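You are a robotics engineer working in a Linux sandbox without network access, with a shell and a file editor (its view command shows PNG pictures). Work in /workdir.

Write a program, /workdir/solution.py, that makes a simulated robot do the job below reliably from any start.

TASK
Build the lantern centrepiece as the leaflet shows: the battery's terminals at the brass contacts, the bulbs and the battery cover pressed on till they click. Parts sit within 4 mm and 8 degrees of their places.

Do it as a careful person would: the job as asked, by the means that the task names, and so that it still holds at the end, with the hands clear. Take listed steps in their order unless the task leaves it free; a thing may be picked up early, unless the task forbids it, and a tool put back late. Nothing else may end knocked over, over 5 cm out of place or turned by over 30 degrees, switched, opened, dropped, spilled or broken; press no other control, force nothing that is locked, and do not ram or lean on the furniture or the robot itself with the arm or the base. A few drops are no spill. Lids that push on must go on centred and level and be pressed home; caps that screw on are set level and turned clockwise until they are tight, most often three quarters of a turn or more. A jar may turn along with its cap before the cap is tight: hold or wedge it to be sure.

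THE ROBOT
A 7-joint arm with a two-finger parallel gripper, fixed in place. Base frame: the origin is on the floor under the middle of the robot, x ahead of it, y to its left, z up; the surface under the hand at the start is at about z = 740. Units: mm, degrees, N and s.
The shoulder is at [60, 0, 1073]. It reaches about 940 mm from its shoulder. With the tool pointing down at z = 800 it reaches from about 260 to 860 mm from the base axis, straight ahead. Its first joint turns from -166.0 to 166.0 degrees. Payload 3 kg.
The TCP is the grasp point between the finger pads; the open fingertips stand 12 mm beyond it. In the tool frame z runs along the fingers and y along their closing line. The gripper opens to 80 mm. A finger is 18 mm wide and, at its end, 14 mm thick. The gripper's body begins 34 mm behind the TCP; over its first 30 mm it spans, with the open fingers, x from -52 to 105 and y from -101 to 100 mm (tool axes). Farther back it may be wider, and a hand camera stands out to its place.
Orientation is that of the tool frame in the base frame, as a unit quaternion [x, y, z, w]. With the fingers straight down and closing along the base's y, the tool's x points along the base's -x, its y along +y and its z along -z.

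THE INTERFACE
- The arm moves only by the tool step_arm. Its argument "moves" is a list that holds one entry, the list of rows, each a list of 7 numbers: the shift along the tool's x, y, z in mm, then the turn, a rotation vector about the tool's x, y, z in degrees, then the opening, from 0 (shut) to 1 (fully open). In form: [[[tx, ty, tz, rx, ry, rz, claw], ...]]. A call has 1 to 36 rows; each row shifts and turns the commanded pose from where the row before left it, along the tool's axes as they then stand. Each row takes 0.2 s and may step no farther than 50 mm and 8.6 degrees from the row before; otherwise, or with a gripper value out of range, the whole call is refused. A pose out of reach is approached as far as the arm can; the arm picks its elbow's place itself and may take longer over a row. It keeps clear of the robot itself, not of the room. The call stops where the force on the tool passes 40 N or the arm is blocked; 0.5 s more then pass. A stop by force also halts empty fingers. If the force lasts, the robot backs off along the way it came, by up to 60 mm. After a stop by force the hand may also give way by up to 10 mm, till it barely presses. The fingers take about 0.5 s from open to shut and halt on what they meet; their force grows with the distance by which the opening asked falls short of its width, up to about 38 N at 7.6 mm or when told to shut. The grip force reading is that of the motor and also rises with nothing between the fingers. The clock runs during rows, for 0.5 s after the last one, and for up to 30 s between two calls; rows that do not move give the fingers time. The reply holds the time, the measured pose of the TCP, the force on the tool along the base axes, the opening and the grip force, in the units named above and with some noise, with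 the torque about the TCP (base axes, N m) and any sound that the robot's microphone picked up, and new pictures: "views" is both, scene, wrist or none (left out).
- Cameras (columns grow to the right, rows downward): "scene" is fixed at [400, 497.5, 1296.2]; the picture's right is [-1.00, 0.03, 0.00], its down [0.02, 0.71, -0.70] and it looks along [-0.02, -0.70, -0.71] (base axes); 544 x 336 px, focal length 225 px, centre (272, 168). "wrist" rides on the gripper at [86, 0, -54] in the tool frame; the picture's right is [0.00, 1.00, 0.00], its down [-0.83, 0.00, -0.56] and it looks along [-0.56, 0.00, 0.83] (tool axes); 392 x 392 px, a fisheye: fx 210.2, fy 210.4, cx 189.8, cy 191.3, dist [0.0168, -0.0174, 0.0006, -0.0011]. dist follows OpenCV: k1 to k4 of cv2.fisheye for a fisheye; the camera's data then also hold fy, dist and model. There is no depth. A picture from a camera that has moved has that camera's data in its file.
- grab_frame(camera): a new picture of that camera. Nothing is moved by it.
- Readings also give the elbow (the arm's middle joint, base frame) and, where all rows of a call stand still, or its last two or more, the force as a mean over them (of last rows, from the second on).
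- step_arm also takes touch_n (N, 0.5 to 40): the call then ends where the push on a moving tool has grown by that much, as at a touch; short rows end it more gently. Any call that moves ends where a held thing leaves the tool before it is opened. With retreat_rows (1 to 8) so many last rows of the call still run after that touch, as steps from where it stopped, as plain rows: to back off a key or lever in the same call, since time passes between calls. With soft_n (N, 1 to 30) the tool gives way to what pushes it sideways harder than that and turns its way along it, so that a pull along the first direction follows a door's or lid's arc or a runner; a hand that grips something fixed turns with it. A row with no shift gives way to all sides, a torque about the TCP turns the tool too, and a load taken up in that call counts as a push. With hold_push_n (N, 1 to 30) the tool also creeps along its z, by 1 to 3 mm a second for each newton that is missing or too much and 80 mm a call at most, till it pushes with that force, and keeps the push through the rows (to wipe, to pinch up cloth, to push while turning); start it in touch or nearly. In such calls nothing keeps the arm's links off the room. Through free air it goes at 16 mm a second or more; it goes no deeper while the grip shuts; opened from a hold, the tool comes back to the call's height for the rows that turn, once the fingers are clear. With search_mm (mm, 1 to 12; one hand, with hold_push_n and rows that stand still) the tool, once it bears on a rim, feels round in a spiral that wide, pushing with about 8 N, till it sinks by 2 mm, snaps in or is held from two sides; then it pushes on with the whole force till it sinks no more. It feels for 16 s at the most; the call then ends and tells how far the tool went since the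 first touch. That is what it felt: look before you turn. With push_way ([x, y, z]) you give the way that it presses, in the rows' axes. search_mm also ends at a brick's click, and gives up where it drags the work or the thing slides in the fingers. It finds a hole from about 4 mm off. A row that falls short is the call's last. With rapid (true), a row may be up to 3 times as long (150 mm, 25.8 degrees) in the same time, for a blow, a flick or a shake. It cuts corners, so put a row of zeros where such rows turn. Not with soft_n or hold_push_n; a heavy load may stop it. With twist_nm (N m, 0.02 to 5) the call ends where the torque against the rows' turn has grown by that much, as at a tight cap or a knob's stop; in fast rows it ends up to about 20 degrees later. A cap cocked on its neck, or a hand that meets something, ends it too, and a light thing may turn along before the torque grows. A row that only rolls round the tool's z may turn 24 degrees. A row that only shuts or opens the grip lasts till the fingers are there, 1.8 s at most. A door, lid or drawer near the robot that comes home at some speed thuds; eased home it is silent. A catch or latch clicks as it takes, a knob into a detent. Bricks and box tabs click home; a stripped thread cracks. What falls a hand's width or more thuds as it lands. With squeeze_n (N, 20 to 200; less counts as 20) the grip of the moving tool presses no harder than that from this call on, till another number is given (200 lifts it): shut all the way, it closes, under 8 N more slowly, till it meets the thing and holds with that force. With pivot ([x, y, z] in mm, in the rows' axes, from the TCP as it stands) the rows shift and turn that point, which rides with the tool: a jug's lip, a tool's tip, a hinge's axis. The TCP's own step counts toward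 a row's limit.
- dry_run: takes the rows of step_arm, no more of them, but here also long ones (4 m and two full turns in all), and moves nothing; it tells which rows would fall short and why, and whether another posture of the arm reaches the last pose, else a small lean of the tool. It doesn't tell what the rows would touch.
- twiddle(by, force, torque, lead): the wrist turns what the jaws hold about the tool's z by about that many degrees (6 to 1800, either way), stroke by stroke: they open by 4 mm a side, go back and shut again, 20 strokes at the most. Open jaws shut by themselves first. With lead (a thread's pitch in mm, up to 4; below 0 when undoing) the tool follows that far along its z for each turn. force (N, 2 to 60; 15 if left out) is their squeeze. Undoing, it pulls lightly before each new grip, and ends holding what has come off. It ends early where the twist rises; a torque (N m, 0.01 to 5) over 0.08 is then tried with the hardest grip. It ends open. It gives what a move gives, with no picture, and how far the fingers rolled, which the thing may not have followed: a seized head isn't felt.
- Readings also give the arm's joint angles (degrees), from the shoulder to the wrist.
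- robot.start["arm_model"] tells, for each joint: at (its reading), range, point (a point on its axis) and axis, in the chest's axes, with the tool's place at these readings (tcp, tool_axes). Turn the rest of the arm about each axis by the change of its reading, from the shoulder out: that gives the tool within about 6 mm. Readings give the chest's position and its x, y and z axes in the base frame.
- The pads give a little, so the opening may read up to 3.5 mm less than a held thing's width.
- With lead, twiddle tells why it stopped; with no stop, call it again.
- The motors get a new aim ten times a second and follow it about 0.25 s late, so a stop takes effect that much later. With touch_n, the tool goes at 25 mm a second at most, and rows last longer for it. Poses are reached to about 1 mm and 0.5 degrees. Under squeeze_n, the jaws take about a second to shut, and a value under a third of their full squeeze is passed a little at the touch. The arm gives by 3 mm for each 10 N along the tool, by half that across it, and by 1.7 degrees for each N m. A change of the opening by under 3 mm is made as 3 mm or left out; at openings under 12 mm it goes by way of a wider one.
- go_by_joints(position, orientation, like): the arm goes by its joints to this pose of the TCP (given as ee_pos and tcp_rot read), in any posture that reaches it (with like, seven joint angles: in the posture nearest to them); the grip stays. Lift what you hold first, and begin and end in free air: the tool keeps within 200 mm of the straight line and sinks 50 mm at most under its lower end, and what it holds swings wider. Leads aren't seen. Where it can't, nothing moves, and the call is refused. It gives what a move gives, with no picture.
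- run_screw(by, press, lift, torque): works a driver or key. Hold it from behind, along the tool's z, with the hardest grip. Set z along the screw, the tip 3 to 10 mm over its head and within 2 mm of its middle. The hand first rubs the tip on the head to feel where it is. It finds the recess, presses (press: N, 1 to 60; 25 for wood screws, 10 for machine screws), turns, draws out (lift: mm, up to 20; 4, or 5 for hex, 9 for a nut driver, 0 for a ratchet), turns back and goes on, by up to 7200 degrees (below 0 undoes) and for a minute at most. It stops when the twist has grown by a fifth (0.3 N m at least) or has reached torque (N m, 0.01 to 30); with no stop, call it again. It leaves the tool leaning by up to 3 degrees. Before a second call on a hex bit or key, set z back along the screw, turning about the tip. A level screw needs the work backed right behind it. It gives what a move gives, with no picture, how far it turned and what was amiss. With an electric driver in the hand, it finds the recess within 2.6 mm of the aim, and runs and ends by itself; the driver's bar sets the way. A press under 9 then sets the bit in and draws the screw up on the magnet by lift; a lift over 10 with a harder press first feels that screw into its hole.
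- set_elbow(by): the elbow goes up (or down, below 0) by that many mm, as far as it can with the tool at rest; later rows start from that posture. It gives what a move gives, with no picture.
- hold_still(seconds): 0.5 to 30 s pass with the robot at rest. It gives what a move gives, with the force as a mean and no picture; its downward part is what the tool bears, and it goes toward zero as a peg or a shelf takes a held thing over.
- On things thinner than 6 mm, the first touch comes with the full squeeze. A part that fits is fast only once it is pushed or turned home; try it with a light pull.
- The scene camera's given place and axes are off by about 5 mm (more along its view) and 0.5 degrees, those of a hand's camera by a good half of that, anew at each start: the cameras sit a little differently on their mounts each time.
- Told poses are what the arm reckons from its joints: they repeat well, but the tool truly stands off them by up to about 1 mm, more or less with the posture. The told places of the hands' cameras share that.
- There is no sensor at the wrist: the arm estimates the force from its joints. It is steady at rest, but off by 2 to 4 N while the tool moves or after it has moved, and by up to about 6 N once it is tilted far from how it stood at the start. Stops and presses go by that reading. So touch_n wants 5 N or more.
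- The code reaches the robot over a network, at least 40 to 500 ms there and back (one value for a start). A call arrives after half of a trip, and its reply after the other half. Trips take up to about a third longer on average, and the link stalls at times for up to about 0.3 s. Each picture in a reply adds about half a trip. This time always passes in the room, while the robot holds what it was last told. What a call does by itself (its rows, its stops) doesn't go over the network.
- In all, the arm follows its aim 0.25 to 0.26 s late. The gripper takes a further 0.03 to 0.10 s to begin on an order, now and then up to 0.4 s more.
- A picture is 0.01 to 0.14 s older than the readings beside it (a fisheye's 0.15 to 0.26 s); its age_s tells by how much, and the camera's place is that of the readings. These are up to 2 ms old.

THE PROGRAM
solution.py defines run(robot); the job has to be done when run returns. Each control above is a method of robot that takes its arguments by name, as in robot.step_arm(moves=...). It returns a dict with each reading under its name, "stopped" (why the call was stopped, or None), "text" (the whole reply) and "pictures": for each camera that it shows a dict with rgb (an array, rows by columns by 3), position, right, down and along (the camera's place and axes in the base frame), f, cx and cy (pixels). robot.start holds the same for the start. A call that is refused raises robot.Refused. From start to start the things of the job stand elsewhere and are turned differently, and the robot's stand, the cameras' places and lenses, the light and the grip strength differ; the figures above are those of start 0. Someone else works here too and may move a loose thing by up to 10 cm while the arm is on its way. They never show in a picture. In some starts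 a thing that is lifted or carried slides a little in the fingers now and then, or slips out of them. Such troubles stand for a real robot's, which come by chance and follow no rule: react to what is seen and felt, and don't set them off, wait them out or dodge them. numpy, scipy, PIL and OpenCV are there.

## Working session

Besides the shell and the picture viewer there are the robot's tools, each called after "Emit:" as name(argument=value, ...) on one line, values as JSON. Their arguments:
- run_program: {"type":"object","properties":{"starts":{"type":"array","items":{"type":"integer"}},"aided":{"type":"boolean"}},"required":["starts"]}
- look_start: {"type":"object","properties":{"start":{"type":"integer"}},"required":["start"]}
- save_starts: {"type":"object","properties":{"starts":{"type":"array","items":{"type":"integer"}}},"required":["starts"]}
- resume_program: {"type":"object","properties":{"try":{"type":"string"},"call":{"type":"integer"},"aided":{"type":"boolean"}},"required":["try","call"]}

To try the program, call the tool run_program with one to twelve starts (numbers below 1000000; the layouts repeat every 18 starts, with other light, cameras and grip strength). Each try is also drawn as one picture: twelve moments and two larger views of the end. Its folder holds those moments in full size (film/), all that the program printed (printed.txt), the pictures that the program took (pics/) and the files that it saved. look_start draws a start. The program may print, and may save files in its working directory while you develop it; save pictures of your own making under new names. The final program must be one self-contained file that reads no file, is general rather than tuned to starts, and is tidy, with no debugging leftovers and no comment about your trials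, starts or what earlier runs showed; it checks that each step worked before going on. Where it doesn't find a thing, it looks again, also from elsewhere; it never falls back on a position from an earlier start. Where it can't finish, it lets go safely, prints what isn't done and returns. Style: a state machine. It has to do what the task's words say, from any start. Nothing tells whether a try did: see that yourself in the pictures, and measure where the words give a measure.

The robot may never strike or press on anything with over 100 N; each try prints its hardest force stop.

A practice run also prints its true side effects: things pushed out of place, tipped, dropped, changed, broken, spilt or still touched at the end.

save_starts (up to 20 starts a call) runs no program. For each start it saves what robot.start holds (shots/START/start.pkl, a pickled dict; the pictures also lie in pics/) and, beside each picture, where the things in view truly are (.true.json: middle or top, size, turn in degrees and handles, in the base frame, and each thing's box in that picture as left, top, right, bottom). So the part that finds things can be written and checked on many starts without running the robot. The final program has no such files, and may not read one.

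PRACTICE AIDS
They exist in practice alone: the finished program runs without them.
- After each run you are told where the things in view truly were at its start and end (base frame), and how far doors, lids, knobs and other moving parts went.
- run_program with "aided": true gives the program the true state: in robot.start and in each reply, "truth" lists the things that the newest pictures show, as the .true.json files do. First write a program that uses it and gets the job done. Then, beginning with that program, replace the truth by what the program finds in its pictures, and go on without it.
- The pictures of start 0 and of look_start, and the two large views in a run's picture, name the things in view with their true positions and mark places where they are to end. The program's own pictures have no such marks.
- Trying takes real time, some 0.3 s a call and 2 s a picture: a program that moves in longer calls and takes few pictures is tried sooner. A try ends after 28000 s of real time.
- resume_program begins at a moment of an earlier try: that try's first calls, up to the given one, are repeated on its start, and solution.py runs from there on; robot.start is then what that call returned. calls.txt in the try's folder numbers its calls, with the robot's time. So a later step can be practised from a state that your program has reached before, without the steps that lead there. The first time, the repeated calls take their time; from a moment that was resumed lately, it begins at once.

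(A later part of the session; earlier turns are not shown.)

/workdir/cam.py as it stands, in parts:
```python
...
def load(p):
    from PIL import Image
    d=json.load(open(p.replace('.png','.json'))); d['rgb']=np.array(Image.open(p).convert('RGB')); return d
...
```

View /workdir/v/m.png

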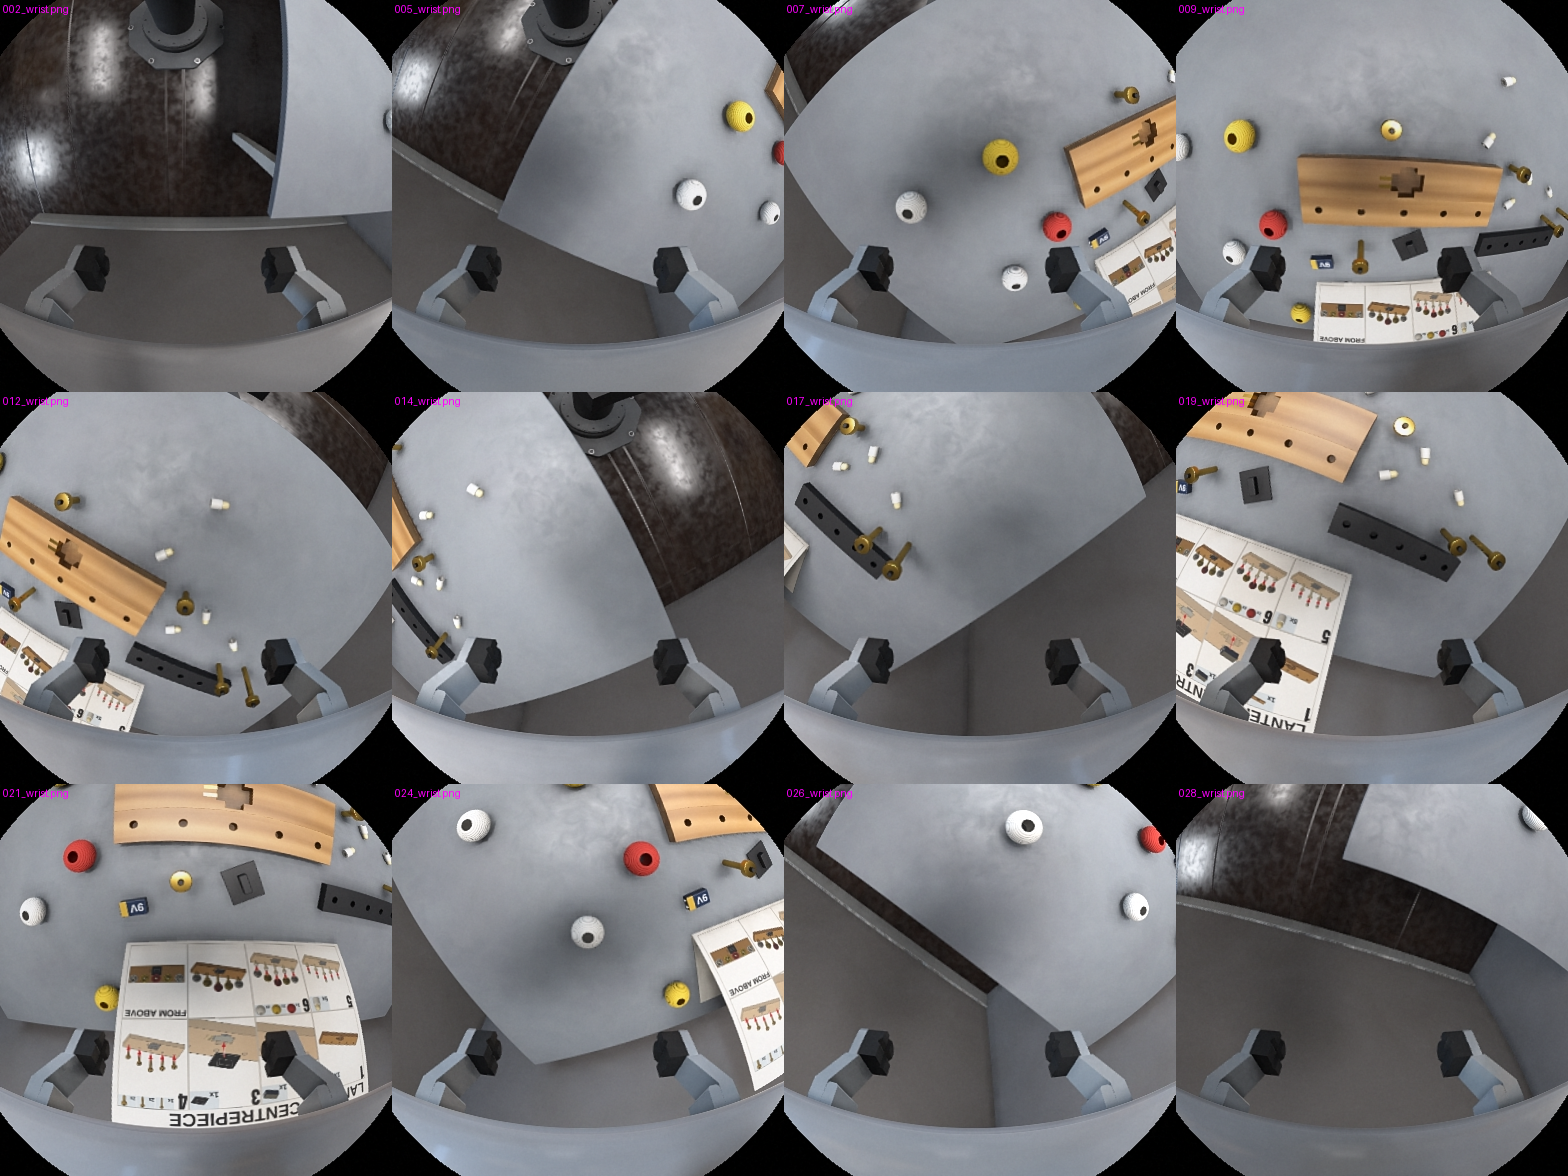

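View /workdir/v/m2.png

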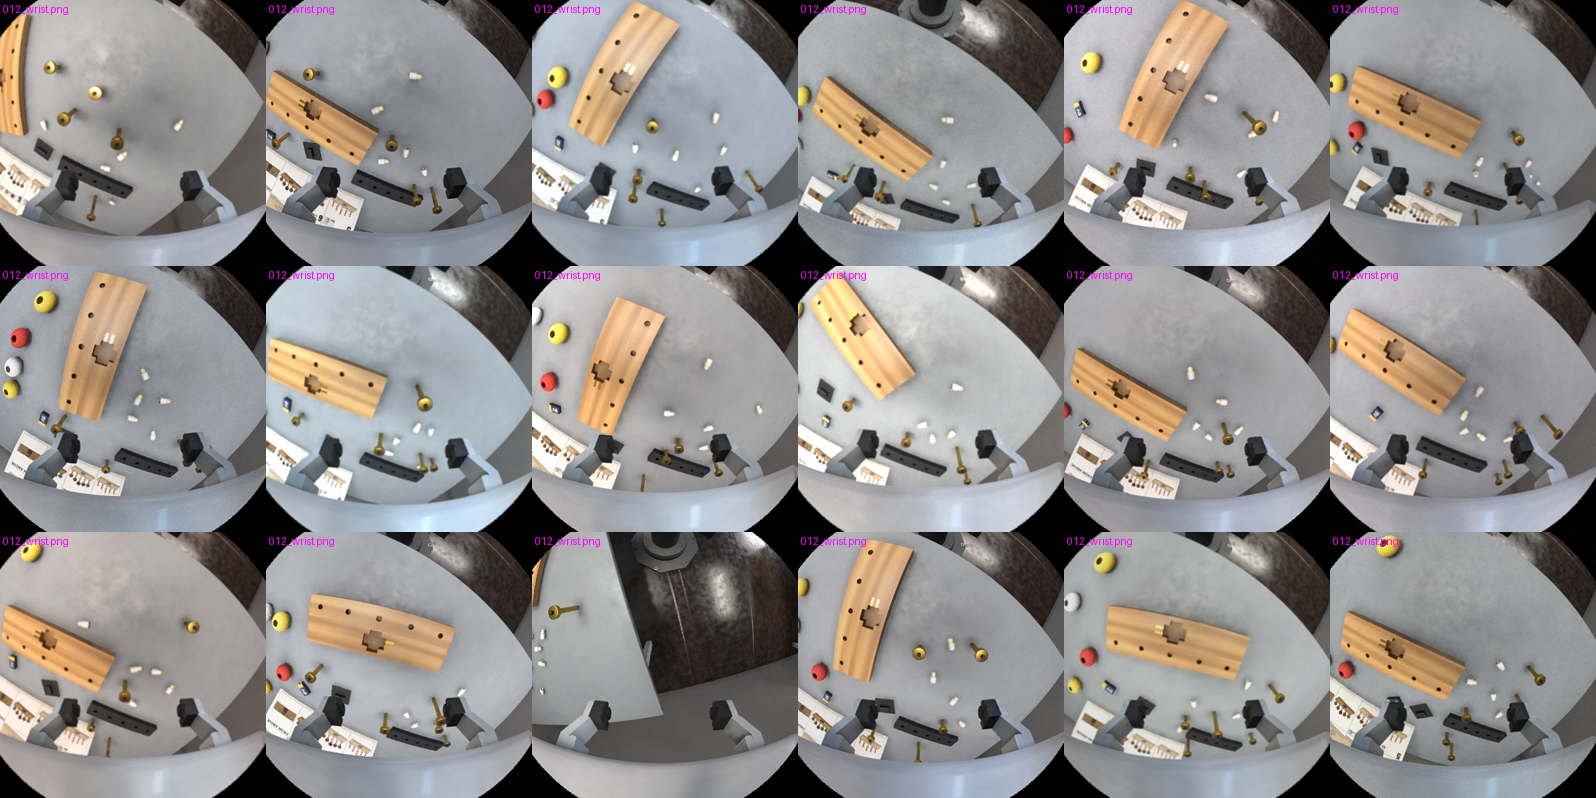

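```bash
cd /workdir && ls && cat exlib.py && cat cam.py && cat meas.py
```

```text
cam.py
d0.npy
ex1.py
ex2.py
ex3.py
ex4.py
ex5.py
exlib.py
m_foot.py
m_parts.py
meas.py
mont.py
pics
runs
shots
solution.py
start0
v
import numpy as np, json, time
from scipy.spatial.transform import Rotation as Rot
np.set_printoptions(suppress=True,precision=2,linewidth=200)
DOWN=np.diag([-1.,1,-1])
def Rz(a): return Rot.from_euler('z',a,degrees=True).as_matrix()
def Ry(a): return Rot.from_euler('y',a,degrees=True).as_matrix()
def Rx(a): return Rot.from_euler('x',a,degrees=True).as_matrix()
def hand(yaw,tilt=0): return Rz(yaw)@Ry(tilt)@DOWN
class Kin:
    def __init__(s,start):
        m=start['arm_model']; A=np.array(start['chest axes']).T; o=np.array(start['chest position'])
        s.at=np.array(m['at']); s.lo,s.hi=np.array(m['range']).T
        s.pt=np.array(m['point'])@A.T+o; ax=np.array(m['axis'])@A.T; s.ax=ax/np.linalg.norm(ax,axis=1,keepdims=True)
        s.tcp=A@m['tcp']+o; s.R=Rot.from_matrix(A@np.array(m['tool_axes']).T).as_matrix()
        s.K=np.array([np.cross(np.eye(3),a) for a in s.ax]); s.K2=s.K@s.K
    def fk(s,q):
        d=np.radians(q-s.at); n=len(q); R=np.tile(np.eye(3),(n,1,1)); t=np.zeros((n,3)); P=[];A=[]
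        for j in range(7):
            P.append(R@s.pt[j]+t); A.append(R@s.ax[j])
            R=R@(np.eye(3)+np.sin(d[:,j,None,None])*s.K[j]+(1-np.cos(d[:,j,None,None]))*s.K2[j]); t=P[-1]-R@s.pt[j]
        return R@s.tcp+t,R@s.R,np.stack(P,1),np.stack(A,1)
    def ik(s,p,R,q=None,it=60):
        p=np.atleast_2d(p).astype(float); R=R.reshape(-1,3,3); n=len(p)
        if q is None:
            az=np.degrees(np.arctan2(p[:,1],p[:,0]-60)); yaw=np.degrees(np.arctan2(-R[:,0,1],R[:,1,1]))
            q=np.tile([0,25,0,115,0,40,0.],(n,1)); q[:,0]=az; q[:,6]=(az-yaw+225)%360-225
        q=np.array(q,float).reshape(n,7)
        for i in range(it):
            x,Rq,P,A=s.fk(q)
            e=np.concatenate([(p-x)/300,Rot.from_matrix(R@Rq.transpose(0,2,1)).as_rotvec()],1)
            J=np.concatenate([np.cross(A,x[:,None]-P)/300,A],2).transpose(0,2,1)
            g=np.zeros_like(q); g[:,2]=-0.15*q[:,2]
            g+=np.maximum(s.lo+20-q,0)*.5-np.maximum(q-s.hi+20,0)*.5
            g=np.radians(g)*(i<it-10)
            e=e-(J@g[...,None])[...,0]
            d=g+(J.transpose(0,2,1)@np.linalg.solve(J@J.transpose(0,2,1)+1e-3*np.eye(6),e[...,None]))[...,0]
            d*=np.minimum(1,.3/np.maximum(np.abs(d).max(1),1e-9))[:,None]
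            q=np.clip(q+np.degrees(d),s.lo+3,s.hi-3)
        x,Rq,P,A=s.fk(q)
        return q,np.linalg.norm(p-x,axis=1)+300*Rot.from_matrix(R@Rq.transpose(0,2,1)).magnitude()
class Arm:
    def __init__(s,robot):
        s.r=robot; s.upd(robot.start); s.claw=1.0; s.k=Kin(robot.start); s.verbose=False
    def upd(s,o):
        s.o=o; s.p=np.array(o['ee_pos'],float); s.R=Rot.from_quat(o['tcp_rot']).as_matrix(); return o
    def rows(s,p,R,claw,step=40,ang=8):
        rv=Rot.from_matrix(s.R.T@R).as_rotvec(degrees=True); d=np.asarray(p,float)-s.p
        n=max(1,int(np.ceil(max(np.linalg.norm(d)/step,np.linalg.norm(rv)/ang))))
        out=[]
        for i in range(n):
            Ri=s.R@Rot.from_rotvec(rv*i/n,degrees=True).as_matrix()
            out.append([*(Ri.T@d/n),*(rv/n),claw])
        return [[float(x) for x in r] for r in out]
    def rep(s,tag,p,R,force=False):
        o=s.o; ang=np.degrees(Rot.from_matrix(s.R.T@R).magnitude())
        if force or s.verbose or o['stopped'] or np.linalg.norm(s.p-p)>4 or ang>2:
            print(tag,s.p,'err',s.p-p,'ang %.1f'%ang,'F',o['wrist_force'],'gap',o['finger_gap'],o['grip_force'],str(o['stopped'])[:50],'t',o['time_s'],s.extra())
    def extra(s):
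        return [l for l in s.o['text'].split('\n') if l.split(':')[0] not in ('time_s','ee_pos','tcp_rot','wrist_force','torque','finger_gap','grip_force','joint angles','elbow','chest position','chest axes','joints allow a turn about the tool\'s z of') and not l.startswith('stopped in')]
    def go(s,p,R=None,claw=None,step=40,ang=8,views='none',still=0,show=False,**k):
        if R is None: R=s.R
        if claw is not None: s.claw=claw
        rows=s.rows(p,R,s.claw,step,ang)+[[0.]*6+[s.claw]]*still
        for i in range(0,len(rows),36):
            o=s.upd(s.r.step_arm(moves=[rows[i:i+36]],views=views if i+36>=len(rows) else 'none',**k))
            if o['stopped']: break
        s.rep('go',p,R,show)
        return o
    def jump(s,p,R):
        q,e=s.k.ik(p,R)
        if e[0]>2: print('IK fails',p,e,q)
        s.upd(s.r.go_by_joints(position=[float(x) for x in p],orientation=Rot.from_matrix(R).as_quat().tolist(),like=q[0].tolist()))
        if s.verbose: print('like',q[0],'got',s.o['joint angles'])
        s.rep('jump',p,R)
    def via(s,p,R,z=930):
        if s.p[2]<z-3: s.go([s.p[0],s.p[1],z])
        s.jump([p[0],p[1],max(p[2],z)],R)
        if p[2]<z: s.go(p,R)
    def snap(s,cam='wrist'):
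        return s.r.grab_frame(camera=cam)['pictures'][cam]
    def grip(s,claw,n=3,**k):
        s.claw=claw
        s.upd(s.r.step_arm(moves=[[[0.]*6+[claw]]*n],views='none',**k)); s.rep('grip',s.p,s.R,True)
import numpy as np, json
def load(p):
    from PIL import Image
    d=json.load(open(p.replace('.png','.json'))); d['rgb']=np.array(Image.open(p).convert('RGB')); return d
def ray(c,u,v):
    x=(np.asarray(u,float)-c['cx'])/c['f']; y=(np.asarray(v,float)-c['cy'])/c.get('fy',c['f'])
    if c.get('model')=='fisheye':
        td=np.hypot(x,y); t=td.copy(); k=c['dist']
        for _ in range(8): t=td/(1+k[0]*t**2+k[1]*t**4+k[2]*t**6+k[3]*t**8)
        s=np.sin(t)/np.maximum(td,1e-9); d=np.stack([x*s,y*s,np.cos(t)],-1)
    else: d=np.stack([x,y,np.ones_like(x)],-1)
    d=d@np.array([c['right'],c['down'],c['along']]); return d/np.linalg.norm(d,axis=-1,keepdims=True)
def onz(c,u,v,z):
    d=ray(c,u,v); p=np.array(c['position']); return p+d*((z-p[2])/d[...,2])[...,None]
def proj(c,P):
    q=(np.asarray(P,float)-c['position'])@np.array([c['right'],c['down'],c['along']]).T
    if c.get('model')=='fisheye':
        r=np.hypot(q[...,0],q[...,1]); t=np.arctan2(r,q[...,2]); k=c['dist']
        s=t*(1+k[0]*t**2+k[1]*t**4+k[2]*t**6+k[3]*t**8)/np.maximum(r,1e-9)
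    else: s=1/q[...,2]
    return np.stack([c['cx']+c['f']*q[...,0]*s,c['cy']+c.get('fy',c['f'])*q[...,1]*s],-1)
import cv2
def ortho(c,centre,yaw,z,w,h,res):
    a=np.radians(yaw); u=(np.arange(int(w*res))+.5)/res-w/2; v=h/2-(np.arange(int(h*res))+.5)/res
    U,V=np.meshgrid(u,v)
    P=np.stack([centre[0]+U*np.cos(a)-V*np.sin(a),centre[1]+U*np.sin(a)+V*np.cos(a),np.full_like(U,z)],-1)
    q=proj(c,P).astype(np.float32)
    return cv2.remap(c['rgb'],q[...,0],q[...,1],cv2.INTER_CUBIC)
def grid(im,w,h,res,step=10):
    im=im.copy()
    for x in np.arange(-200,201,step):
        X=int(round((x+w/2)*res)); Y=int(round((h/2-x)*res))
        if 0<=X<im.shape[1]: im[:8,X]=(255,0,255); im[::6,X]=(255,0,255) if x else (0,255,255)
        if 0<=Y<im.shape[0]: im[Y,:8]=(255,0,255); im[Y,::6]=(255,0,255) if x else (0,255,255)
    return im
from cam import *
from scipy.spatial.transform import Rotation as Rot
from scipy.optimize import least_squares
from PIL import Image
np.set_printoptions(suppress=True,precision=2,linewidth=200)
def Rz(a): return Rot.from_euler('z',a,degrees=True).as_matrix()
def corr(c,d):
    A=np.array([c['right'],c['down'],c['along']]).T; A=Rot.from_matrix(A).as_matrix()
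    o=dict(c); o['position']=np.array(c['position'])+A@d[:3]; B=A@Rot.from_rotvec(d[3:6],degrees=True).as_matrix()
    o['right'],o['down'],o['along']=B.T; return o
def measure(c,uv,nr,W,reach):
    im=c['rgb'].astype(np.float32); s=np.arange(-reach-1,reach+1.01,.25)
    tg=nr[:,::-1]*[1,-1]; pr=0
    for k in (-.7,0,.7):
        q=(uv[:,None]+nr[:,None]*s[None,:,None]+k*tg[:,None]).astype(np.float32)
        pr=pr+cv2.remap(im,q[...,0],q[...,1],cv2.INTER_CUBIC)/3
    g=(pr[:,6:]-pr[:,:-6])/1.5; s=s[3:-3]
    G=np.where(np.abs(W).sum(1)[:,None]>0,(g*W[:,None]).sum(2),np.linalg.norm(g,axis=2)/1.7)
    i=np.argmax(G[:,1:-1]*np.exp(-.5*(s[1:-1]/reach)**2),1)+1; r=np.arange(len(i))
    for _ in range(3):
        i=np.clip(i+(G[r,i+1]>G[r,i])-(G[r,i-1]>G[r,i]).astype(int),1,len(s)-2)
    a,b,d=G[r,i-1],G[r,i],G[r,i+1]
    off=s[i]+.25*np.clip(.5*(a-d)/np.minimum(a-2*b+d,-1e-6),-1,1)
    ok=(b>3)&(b>=a)&(b>=d)
    return off,ok
HM=np.zeros((392,392),np.uint8)
cv2.circle(HM,(190,191),215,1,-1); HM[290:]=0
cv2.fillPoly(HM,[np.array([(25,300),(78,237),(120,237),(120,300)]),np.array([(255,300),(255,237),(300,237),(355,300)])],0)
HM[:4]=0;HM[:,:4]=0;HM[:,-4:]=0
def vis(uv):
    u=np.clip(np.round(uv).astype(int),0,391); return HM[u[:,1],u[:,0]]>0
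def seg(a,b,n):
    a=np.array(a,float);b=np.array(b,float); t=((np.arange(n)+1)/(n+1))[:,None]; return a+(b-a)*t,np.tile((b-a)/np.linalg.norm(b-a),(n,1))
def circ(c,r,n,a0=0,a1=360):
    a=np.radians(a0+(np.arange(n)+.5)/n*(a1-a0)); return c+r*np.stack([np.cos(a),np.sin(a),0*a],1),np.stack([-np.sin(a),np.cos(a),0*a],1)
def run(views,model,x0,sig,cam=lambda c,x,i:c,reaches=(6,4,3,2,2,1.5,1.5),out=None,fix=None):
    x=np.array(x0,float)
    for reach in reaches:
        obs=[]
        for i,c in enumerate(views):
            cc=cam(c,x,i); P,T,W=model(x,cc,cam(c,np.array(x0,float),i)); uv=proj(cc,P); t=proj(cc,P+.1*T)-uv; t/=np.linalg.norm(t,axis=1,keepdims=True)
            nr=t[:,::-1]*[-1,1]; off,ok=measure(c,uv,nr,W,reach); ok&=vis(uv); obs.append((uv+nr*off[:,None],nr,ok))
        def res(x):
            r=[]
            for i,c in enumerate(views):
                cc=cam(c,x,i); P,T,W=model(x,cc,cam(c,np.array(x0,float),i)); q,nr,ok=obs[i]; r.append(((proj(cc,P)-q)*nr).sum(1)[ok]/.3)
            return np.concatenate(r+[(x-x0)/sig])
        s=least_squares(res,x,loss='cauchy',f_scale=max(1,reach/1.5),max_nfev=15); x=s.x
    print('n',len(s.fun),'med res px',np.median(np.abs(s.fun))*.3)
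    ims=[]
    for i,c in enumerate(views):
        cc=cam(c,x,i); uv=proj(cc,model(x,cc,cam(c,np.array(x0,float),i))[0]); m=uv.mean(0); h=max(40,np.abs(uv-m).max()*1.1); k=200/h
        im=cv2.warpAffine(c['rgb'],np.array([[k,0,200-k*m[0]],[0,k,200-k*m[1]]]),(400,400),flags=cv2.INTER_CUBIC)
        im=(255*(im/255.)**.7).astype(np.uint8)
        for p,ok in zip((uv-m)*k+200,obs[i][2]): cv2.circle(im,tuple(np.round(p).astype(int)),1,(0,255,0) if ok else (255,0,0),-1)
        ims.append(im)
    return x,ims
```

```bash
cd /workdir && cat v/truth.txt | head -150; cat ex5.py; cat m_foot.py; cat mont.py
```

```text
--- 0 [270.4, -308.1, 1017.6] [ 400.   497.5 1296.2] 224.9 210.2 189.8 191.3 [-0.0, 0.0, 1072.9]
   block battery (775,-148,748 y-107 t0 r730); bulb (450,366,748 y177 t93 r534) (598,290,748 y164 t93 r611) (631,60,748 y38 t93 r574) (663,267,748 y-72 t93 r659); long stem (806,295,794 y-37 t0 r802); medium stem (540,247,781 y-90 t0 r539) (548,126,781 y84 t0 r504); oak centrepiece foot (552,-107,754 y22 t0 r503); short stem (471,43,769 y165 t0 r413) (475,159,769 y-131 t0 r444); red (615,-321,763 y90 t0 r641); white (491,-442,763 y-42 t0 r617) (668,-479,763 y95 t0 r774); yellow (527,-299,763 y146 t0 r554) (786,-304,763 y155 t0 r787)
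--- 1 [427.1, 361.7, 991.4] [  50.9 -497.3 1296.5] 203.8 210.2 189.8 191.3 [-0.1, -0.1, 1073.1]
   block battery (755,-88,748 y-84 t0 r700); bulb (392,246,748 y113 t93 r413) (501,212,748 y142 t93 r489) (569,329,748 y28 t93 r606) (622,292,748 y123 t93 r633); long stem (647,482,794 y137 t0 r759); medium stem (664,423,781 y-165 t0 r737) (706,-7,781 y-62 t0 r646); oak centrepiece foot (597,66,754 y-92 t0 r541); short stem (492,36,769 y27 t0 r433) (549,276,769 y-105 t0 r561); red (658,-166,763 y67 t0 r620); white (496,-370,763 y-151 t0 r571) (738,-287,763 y17 t0 r736); yellow (493,-202,763 y14 t0 r477) (937,-166,763 y59 t0 r892)
--- 2 [466.5, 142.8, 1016.8] [ 221.9 -498.1 1296.4] 239.0 210.2 189.8 191.3 [-0.1, 0.1, 1073.1]
   block battery (727,18,748 y2 t0 r667); bulb (432,373,748 y26 t93 r526) (496,457,748 y19 t93 r631) (572,343,748 y-165 t93 r616) (609,239,748 y20 t93 r598); long stem (518,611,794 y-114 t0 r763); medium stem (733,296,781 y179 t0 r735) (819,443,781 y178 t0 r878); oak centrepiece foot (465,115,754 y176 t0 r421); short stem (517,243,769 y-139 t0 r517) (676,282,769 y-126 t0 r677); red (600,-55,763 y90 t0 r542); white (447,-225,763 y38 t0 r447) (649,-253,763 y-128 t0 r641); yellow (525,-28,763 y180 t0 r465) (674,-136,763 y-60 t0 r628)
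--- 3 [404.4, 144.8, 1020.9] [ 399.5  648.6 1455.5] 228.5 210.2 189.8 191.3 [-0.0, 0.1, 1073.1]
   block battery (853,68,748 y101 t0 r795); bulb (480,298,748 y-62 t93 r514) (594,360,748 y16 t93 r644) (626,495,748 y-42 t93 r751) (684,383,748 y-97 t93 r732); long stem (712,581,794 y-128 t0 r873); medium stem (753,134,781 y22 t0 r705) (759,243,781 y17 t0 r740); oak centrepiece foot (605,138,754 y-99 t0 r562); short stem (606,574,769 y-60 t0 r792) (842,190,769 y159 t0 r804); red (696,-127,763 y-100 t0 r648); white (700,-303,763 y48 t0 r708) (810,-115,763 y-71 t0 r758); yellow (610,-99,763 y-50 t0 r558) (791,-258,763 y39 t0 r775)
--- 4 [433.8, -152.1, 1009.8] [ 222.4  648.7 1296.5] 228.9 210.2 189.8 191.3 [0.1, 0.1, 1072.8]
   block battery (635,-58,748 y-134 t0 r577); bulb (383,434,748 y-161 t93 r541) (438,259,748 y-74 t93 r458) (460,408,748 y-29 t93 r571) (580,241,754 y56 t0 r573); long stem (426,355,794 y-83 t0 r509); medium stem (617,562,781 y179 t0 r791) (665,385,781 y-136 t0 r717); oak centrepiece foot (442,150,754 y-179 t0 r410); short stem (639,320,769 y-59 t0 r661) (751,119,769 y-24 t0 r701); red (753,-99,763 y107 t0 r700); white (351,-202,763 y-42 t0 r354) (557,-214,763 y-134 t0 r541); yellow (491,-49,763 y36 t0 r433) (722,-238,763 y127 t0 r703)
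--- 5 [352.3, 436.4, 1052.3] [ 399.  -497.8 1451.7] 206.7 210.2 189.8 191.3 [0.0, -0.1, 1072.9]
   block battery (749,16,748 y-17 t0 r689); bulb (518,517,748 y12 t93 r690) (567,627,748 y85 t93 r806) (578,371,748 y-176 t93 r637) (620,383,754 y91 t0 r678); long stem (799,506,794 y129 t0 r895); medium stem (556,448,781 y-174 t0 r668) (620,550,781 y11 t0 r784); oak centrepiece foot (541,136,754 y-87 t0 r499); short stem (462,403,769 y-8 t0 r569) (739,285,769 y-43 t0 r736); red (669,12,763 y-177 t0 r609); white (560,-202,763 y174 t0 r539) (652,-276,763 y-108 t0 r653); yellow (565,-99,763 y-108 t0 r514) (806,-95,763 y-75 t0 r752)
--- 6 [469.4, 289.9, 1009.8] [ 399.1 -498.3 1455.7] 216.6 210.2 189.8 191.3 [-0.2, -0.0, 1073.1]
   block battery (724,82,748 y-3 t0 r669); bulb (459,270,748 y-126 t93 r481) (492,356,748 y116 t93 r559) (521,294,748 y-179 t93 r546) (579,312,748 y95 t93 r605); long stem (584,486,794 y80 t0 r714); medium stem (617,592,781 y51 t0 r812) (676,143,781 y101 t0 r632); oak centrepiece foot (465,148,754 y-170 t0 r431); short stem (548,575,769 y-169 t0 r754) (778,328,769 y172 t0 r789); red (520,-56,763 y-20 t0 r463); white (605,-54,763 y92 t0 r547) (671,-206,763 y29 t0 r644); yellow (413,-20,763 y-115 t0 r353) (678,-51,763 y-84 t0 r620)
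--- 7 [405.0, 101.8, 992.6] [ 222.7 -648.5 1296.9] 234.6 210.2 189.8 191.3 [-0.0, 0.0, 1073.1]
   block battery (720,-2,748 y3 t0 r660); bulb (567,416,748 y35 t93 r655) (571,372,748 y-170 t93 r632) (646,348,748 y2 t93 r681) (714,490,748 y-60 t93 r817); long stem (476,306,794 y-30 t0 r516); medium stem (650,300,781 y-151 t0 r661) (661,450,781 y-25 t0 r750); oak centrepiece foot (570,73,754 y99 t0 r515); short stem (665,501,769 y-10 t0 r785) (724,59,769 y104 t0 r666); red (666,-169,763 y-157 t0 r629); white (616,-328,763 y31 t0 r645) (782,-257,763 y-103 t0 r766); yellow (541,-188,763 y-22 t0 r516) (825,-133,763 y-133 t0 r776)
--- 8 [473.8, -118.5, 1043.4] [ 401.7  498.9 1295.8] 180.2 210.2 189.8 191.3 [-0.1, 0.2, 1072.8]
   block battery (733,-11,748 y-74 t0 r673); bulb (398,321,748 y12 t93 r466) (410,550,748 y-109 t93 r651) (546,437,748 y-35 t93 r653) (557,311,748 y111 t93 r586); long stem (853,377,794 y-32 t0 r878); medium stem (565,505,781 y-154 t0 r714) (648,558,781 y123 t0 r810); oak centrepiece foot (531,134,754 y3 t0 r489); short stem (627,384,769 y35 t0 r684) (687,377,769 y83 t0 r731); red (642,-40,763 y-163 t0 r583); white (484,-173,763 y-13 t0 r457) (628,-195,763 y162 t0 r600); yellow (499,-47,763 y137 t0 r441) (758,-169,763 y-174 t0 r718)
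--- 9 [424.7, 361.2, 1015.7] [  52.8 -499.4 1456.7] 205.8 210.2 189.8 191.3 [-0.0, 0.1, 1073.2]
   block battery (782,23,748 y178 t0 r722); bulb (472,325,748 y107 t93 r524) (551,530,748 y108 t93 r722) (601,395,748 y-3 t93 r669) (639,354,748 y-143 t93 r678); long stem (642,450,794 y-3 t0 r735); medium stem (718,545,781 y51 t0 r854) (770,164,781 y-29 t0 r728); oak centrepiece foot (467,41,754 y-115 t0 r409); short stem (645,100,769 y-17 t0 r593) (667,285,769 y23 t0 r670); red (733,-149,763 y-167 t0 r689); white (715,-272,763 y109 t0 r709) (716,-363,763 y-170 t0 r749); yellow (480,-207,763 y-51 t0 r468) (863,-209,763 y139 t0 r829)
--- 10 [455.3, 177.3, 1013.4] [  52.8 -649.2 1456.7] 207.9 210.2 189.8 191.3 [0.0, -0.2, 1073.1]
   block battery (807,-8,748 y155 t0 r747); bulb (475,230,748 y-142 t93 r474) (501,333,748 y-70 t93 r552) (550,435,748 y170 t93 r655) (598,317,748 y-1 t93 r624); long stem (589,578,794 y-7 t0 r783); medium stem (557,383,781 y-7 t0 r627) (822,256,781 y-25 t0 r803); oak centrepiece foot (613,98,754 y-91 t0 r561); short stem (700,518,769 y-4 t0 r823) (701,466,769 y-34 t0 r792); red (796,-104,763 y-78 t0 r743); white (524,-285,763 y-69 t0 r544) (740,-250,763 y-68 t0 r724); yellow (607,-178,763 y69 t0 r575) (842,-232,763 y-73 t0 r815)
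--- 11 [364.3, -130.5, 1027.3] [ 400.8 -497.9 1296. ] 253.7 210.2 189.8 191.3 [0.0, -0.1, 1073.0]
   block battery (697,87,748 y-21 t0 r642); bulb (492,307,748 y2 t93 r529) (563,310,748 y-175 t93 r590) (576,471,748 y-28 t93 r698) (612,336,748 y-25 t93 r646); long stem (458,526,794 y-16 t0 r659); medium stem (664,534,781 y-33 t0 r806) (791,293,781 y-59 t0 r787); oak centrepiece foot (517,85,754 y-95 t0 r464); short stem (520,457,769 y-120 t0 r648) (741,564,769 y78 t0 r884); red (722,-184,763 y-117 t0 r687); white (571,-251,763 y101 t0 r569) (706,-314,763 y63 t0 r718); yellow (573,-144,763 y47 t0 r532) (829,-177,763 y132 t0 r789)
--- 12 [400.4, 90.7, 1082.7] [ 398.6 -648.2 1455.9] 180.2 210.2 189.8 191.3 [0.1, 0.1, 1073.1]
   block battery (711,-51,748 y-169 t0 r652); bulb (498,131,748 y-71 t93 r457) (518,349,748 y108 t93 r575) (537,298,748 y132 t93 r562) (542,416,748 y-179 t93 r636); long stem (850,370,794 y-90 t0 r872); medium stem (579,540,781 y-29 t0 r748) (587,293,781 y15 t0 r602); oak centrepiece foot (591,67,754 y-88 t0 r535); short stem (374,342,769 y52 t0 r464) (777,275,769 y175 t0 r767); red (572,-220,763 y98 t0 r557); white (453,-335,763 y87 t0 r516) (674,-401,763 y-130 t0 r733); yellow (384,-90,763 y-17 t0 r336) (744,-243,763 y-151 t0 r725)
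--- 13 [400.9, 78.9, 1066.7] [ 401.7  499.3 1455.7] 200.8 210.2 189.8 191.3 [-0.0, 0.1, 1073.0]
   block battery (757,63,748 y-126 t0 r699); bulb (515,493,748 y6 t93 r670) (623,607,748 y-99 t93 r827) (668,395,748 y55 t93 r725) (699,448,748 y-14 t93 r780); long stem (576,433,794 y40 t0 r673); medium stem (643,101,781 y-13 t0 r591) (703,338,781 y53 t0 r726); oak centrepiece foot (480,195,754 y105 t0 r463); short stem (651,508,769 y-179 t0 r779) (707,601,769 y128 t0 r883); red (728,-15,763 y26 t0 r668); white (576,-140,763 y-173 t0 r534) (697,-171,763 y172 t0 r659); yellow (573,-60,763 y-63 t0 r516) (864,-110,763 y20 t0 r811)
--- 14 [279.9, -385.5, 1016.0] [ 399.  -499.  1295.4] 186.8 210.2 189.8 191.3 [0.0, 0.0, 1072.9]
   block battery (457,-525,748 y175 t0 r658); bulb (620,-75,748 y-165 t93 r565) (654,-137,748 y-108 t93 r609) (678,-85,748 y120 t93 r623) (856,-56,748 y11 t93 r797); long stem (503,17,794 y106 t0 r443); medium stem (727,-312,781 y63 t0 r736) (731,-165,781 y128 t0 r690); oak centrepiece foot (401,-226,754 y14 t0 r409); short stem (770,-131,769 y-132 t0 r721) (833,-338,769 y121 t0 r843); red (371,-539,763 y-143 t0 r622); white (124,-488,763 y-29 t0 r492) (436,-614,763 y-136 t0 r719); yellow (241,-439,763 y-102 t0 r474) (328,-639,763 y31 t0 r692)
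--- 15 [409.2, -67.2, 1084.1] [ 399.6  498.5 1455.5] 186.4 210.2 189.8 191.3 [0.0, -0.0, 1072.9]
   block battery (825,33,748 y-13 t0 r765); bulb (460,294,748 y-134 t93 r496) (558,305,748 y-152 t93 r583) (597,401,748 y174 t93 r670) (613,573,748 y20 t93 r796); long stem (852,418,794 y100 t0 r895); medium stem (436,344,781 y-2 t0 r509) (841,235,781 y-179 t0 r815); oak centrepiece foot (495,81,754 y-172 t0 r442); short stem (506,236,769 y-164 t0 r504) (692,421,769 y-7 t0 r759); red (720,-3,763 y-174 t0 r660); white (627,-153,763 y71 t0 r587) (781,-292,763 y144 t0 r777); yellow (505,-156,763 y-1 t0 r471) (828,-159,763 y27 t0 r784)
--- 16 [404.4, -8.7, 1073.1] [ 402.1  499.2 1455.9] 180.2 210.2 189.8 191.3 [0.1, 0.1, 1073.0]
   block battery (736,81,748 y-98 t0 r680); bulb (511,436,748 y21 t93 r627) (607,569,748 y75 t93 r789) (643,337,748 y38 t93 r673) (769,355,748 y-166 t93 r792); long stem (646,414,794 y-66 t0 r717); medium stem (477,509,781 y43 t0 r658) (821,416,781 y-150 t0 r867); oak centrepiece foot (501,199,754 y-74 t0 r483); short stem (682,616,769 y162 t0 r875) (708,345,769 y-167 t0 r734); red (661,-6,763 y-69 t0 r601); white (533,-117,763 y-5 t0 r487) (787,-204,763 y-79 t0 r755); yellow (403,-48,763 y90 t0 r346) (813,-55,763 y-41 t0 r755)
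--- 17 [273.7, 478.4, 1074.0] [ 220.2 -497.4 1456.4] 259.6 210.2 189.8 191.3 [0.0, -0.1, 1073.1]
   block battery (746,165,748 y-50 t0 r705); bulb (483,373,748 y70 t93 r563) (560,333,748 y102 t93 r600) (572,416,748 y40 t93 r659) (661,593,748 y-31 t93 r844); long stem (537,483,794 y105 t0 r678); medium stem (445,451,781 y-100 t0 r592) (853,431,781 y154 t0 r902); oak centrepiece foot (589,122,754 y-87 t0 r542); short stem (654,374,769 y42 t0 r701) (797,381,769 y-136 t0 r829); red (720,-18,763 y41 t0 r660); white (529,-271,763 y-135 t0 r541) (654,-199,763 y108 t0 r626); yellow (355,-9,763 y39 t0 r295) (744,-129,763 y76 t0 r696)
def run(robot):
    a=Arm(robot); T={}
    def snap():
        o=robot.grab_frame(camera='wrist'); log.append(dict(p=a.p.tolist(),q=a.o['tcp_rot'],gap=a.o['finger_gap'],j=a.o['joint angles']))
        tr=o.get('truth'); 
        if isinstance(tr,dict): tr=tr.get('things',tr)
        for t in tr or []: T[t['name']+str(t['centre'])]=t
    log=[]
    for r,z,tilt,azs in ((470,1000,10,(-90,-60,-30,0,30,60)),(690,1030,0,(48,24,0,-24,-48,-72))):
        for az in azs:
            a.jump(np.array([60,0,z])+Rz(az)@[r,0,0],hand(az,tilt)); snap()
    f=[t for t in T.values() if 'foot' in t['name']][0]; C=np.array(f['centre'])+[0,0,14.]; az=np.degrees(np.arctan2(C[1],C[0]-60))
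    for yaw,tilt,d,h in [(0,0,50,150),(80,20,10,130),(170,0,50,150),(-90,20,10,130)]:
        a.jump(C+Rz(az+yaw)@[d,0,h],hand(az+yaw,tilt)); snap()
    a.jump(C+[0,0,150],hand(az)); 
    json.dump(dict(truth=list(T.values()),log=log),open('data.json','w'))
from meas import *
import glob
V=[load(f) for f in sorted(glob.glob('runs/005_start0/pics/*wrist.png'))[1:11]]
names='fx fy yaw ztop L Wd pitch hy hr px py pl pw nl nw'.split()
x0=[552,-107,22,768,170,57.5,70,30,6,0,-22,25.2,13.7,12.7,25]+[0]*6+[0]*(6*len(V))
sig=np.array([5,5,2,.01,.01,1,1,2,1,2,2,2,2,2,2]+[3,3,3,.3,.3,.3]+[.3,.3,.3,.05,.05,.05]*len(V))
sig[3]=1
def model(x,c,c0):
    fx,fy,yaw,z,L,Wd,pitch,hy,hr,px,py,pl,pw,nl,nw=x[:15]; E=[];W=[]
    cp=Rz(-22)@(c0['position']-np.array([552,-107,768]))
    C=[(-L,-Wd),(L,-Wd),(L,Wd),(-L,Wd)]
    for k,(n,out) in enumerate([(30,cp[1]<-57.5),(10,cp[0]>170),(30,cp[1]>57.5),(10,cp[0]<-170)]):
        if not out: E.append(seg([*C[k],0],[*C[(k+1)%4],0],n)); W+=[(-1,0,1)]*n
    for k in range(-2,3): E.append(circ([k*pitch,hy,0],hr,16)); W+=[(1,.3,-.3)]*16
    C=np.array([(pl,-pw),(pl,pw),(nl,pw),(nl,nw),(-nl,nw),(-nl,pw),(-pl,pw),(-pl,-pw),(-nl,-pw),(-nl,-nw),(nl,-nw),(nl,-pw)])+[px,py]
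    for k in range(12):
        n=6 if k%3==0 else 3
        E.append(seg([*C[k],0],[*C[(k+1)%12],0],n)); W+=[(1,.3,-.3)]*n
    R=Rz(yaw)
    return np.vstack([e[0] for e in E])@R.T+[fx,fy,z],np.vstack([e[1] for e in E])@R.T,np.array(W,float)
x,ims=run(V,model,x0,sig,lambda c,x,i:corr(c,x[15:21]+x[21+6*i:27+6*i]))
print(dict(zip(names,np.round(x[:15],2).tolist()))); print(x[15:21]); print(x[21:].reshape(-1,6))
np.save('d0.npy',x[15:21])
Image.fromarray(np.hstack([ims[k] for k in (1,3,5,9)])).save('v/m.png')
import sys
from PIL import Image, ImageDraw
def mont(files,out,cols=2,scale=2,crop=None):
    ims=[Image.open(f).convert('RGB') for f in files]
    if crop: ims=[i.crop(crop) for i in ims]
    ims=[i.resize((int(i.width*scale),int(i.height*scale)),Image.BICUBIC) for i in ims]
    w=max(i.width for i in ims);h=max(i.height for i in ims)
    W=Image.new('RGB',(w*cols,h*((len(ims)+cols-1)//cols)))
    for k,i in enumerate(ims):
        ImageDraw.Draw(i).text((3,3),files[k].split('/')[-1],fill=(255,0,255))
        W.paste(i,((k%cols)*w,(k//cols)*h))
    W.save(out)
if __name__=='__main__':
    crop=None; a=sys.argv[1:]
    if ',' in a[3]: crop=tuple(int(x) for x in a.pop(3).split(','))
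    mont(a[3:],a[0],int(a[1]),float(a[2]),crop)
```

View /workdir/start0/pics/000_scene.png

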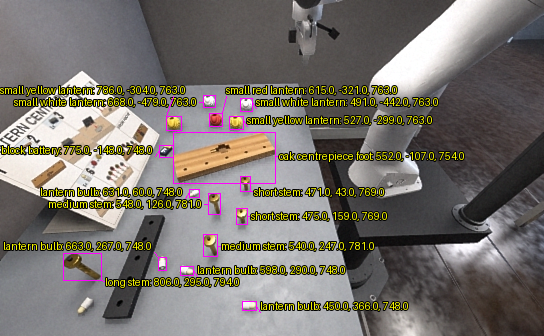

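```bash
cd /workdir && ls runs runs/009_start24 runs/009_start24/pics | head -80; python3 mont.py v/a.png 4 1.2 $(ls runs/009_start24/pics/*wrist.png | head -13 | tail -12); cat runs/009_start24/pics/001_wrist.json; python3 -c "
import json;d=json.load(open('runs/009_start24/data.json'));print(json.dumps(d['truth'][:3]));print([t['name'] for t in d['truth']])"
```

```text
runs:
002_start1
003_start0
004_start0
005_start0
006_start0
007_start0
008_start18
008_start19
008_start20
008_start21
008_start22
008_start23
009_start24
009_start25
009_start26
009_start27
009_start28
009_start29
009_start30
009_start31
009_start32
009_start33
009_start34
009_start35

runs/009_start24:
calls.txt
data.json
film
film.png
pics
printed.txt
solution.py

runs/009_start24/pics:
000_scene.json
000_scene.png
000_wrist.json
000_wrist.png
002_wrist.json
002_wrist.png
005_wrist.json
005_wrist.png
007_wrist.json
007_wrist.png
010_wrist.json
010_wrist.png
012_wrist.json
012_wrist.png
015_wrist.json
015_wrist.png
017_wrist.json
017_wrist.png
020_wrist.json
020_wrist.png
022_wrist.json
022_wrist.png
025_wrist.json
025_wrist.png
027_wrist.json
027_wrist.png
030_wrist.json
030_wrist.png
032_wrist.json
032_wrist.png
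035_wrist.json
035_wrist.png
038_wrist.json
038_wrist.png
041_wrist.json
041_wrist.png
[{"name": "oak centrepiece foot", "centre": [465.0, 148.0, 754.0], "size": [340.0, 115.0, 28.0], "yaw": -170.0, "tilt": 0, "foot_top_z": [740.0, 768.0]}, {"name": "short stem", "centre": [548.0, 575.0, 769.0], "size": [28.0, 28.0, 58.0], "yaw": -169.0, "tilt": 0, "foot_top_z": [740.0, 798.0]}, {"name": "small white lantern", "centre": [671.0, -206.0, 763.0], "size": [53.0, 53.0, 47.0], "yaw": 29.0, "tilt": 0, "foot_top_z": [740.0, 787.0]}]
['oak centrepiece foot', 'short stem', 'small white lantern', 'medium stem', 'small yellow lantern', 'long stem', 'small red lantern', 'medium stem', 'small yellow lantern', 'short stem', 'small white lantern', 'block battery', 'battery cover', 'lantern bulb', 'lantern bulb', 'lantern bulb', 'lantern bulb', 'lantern bulb']cat: runs/009_start24/pics/001_wrist.json: No such file or directory
```

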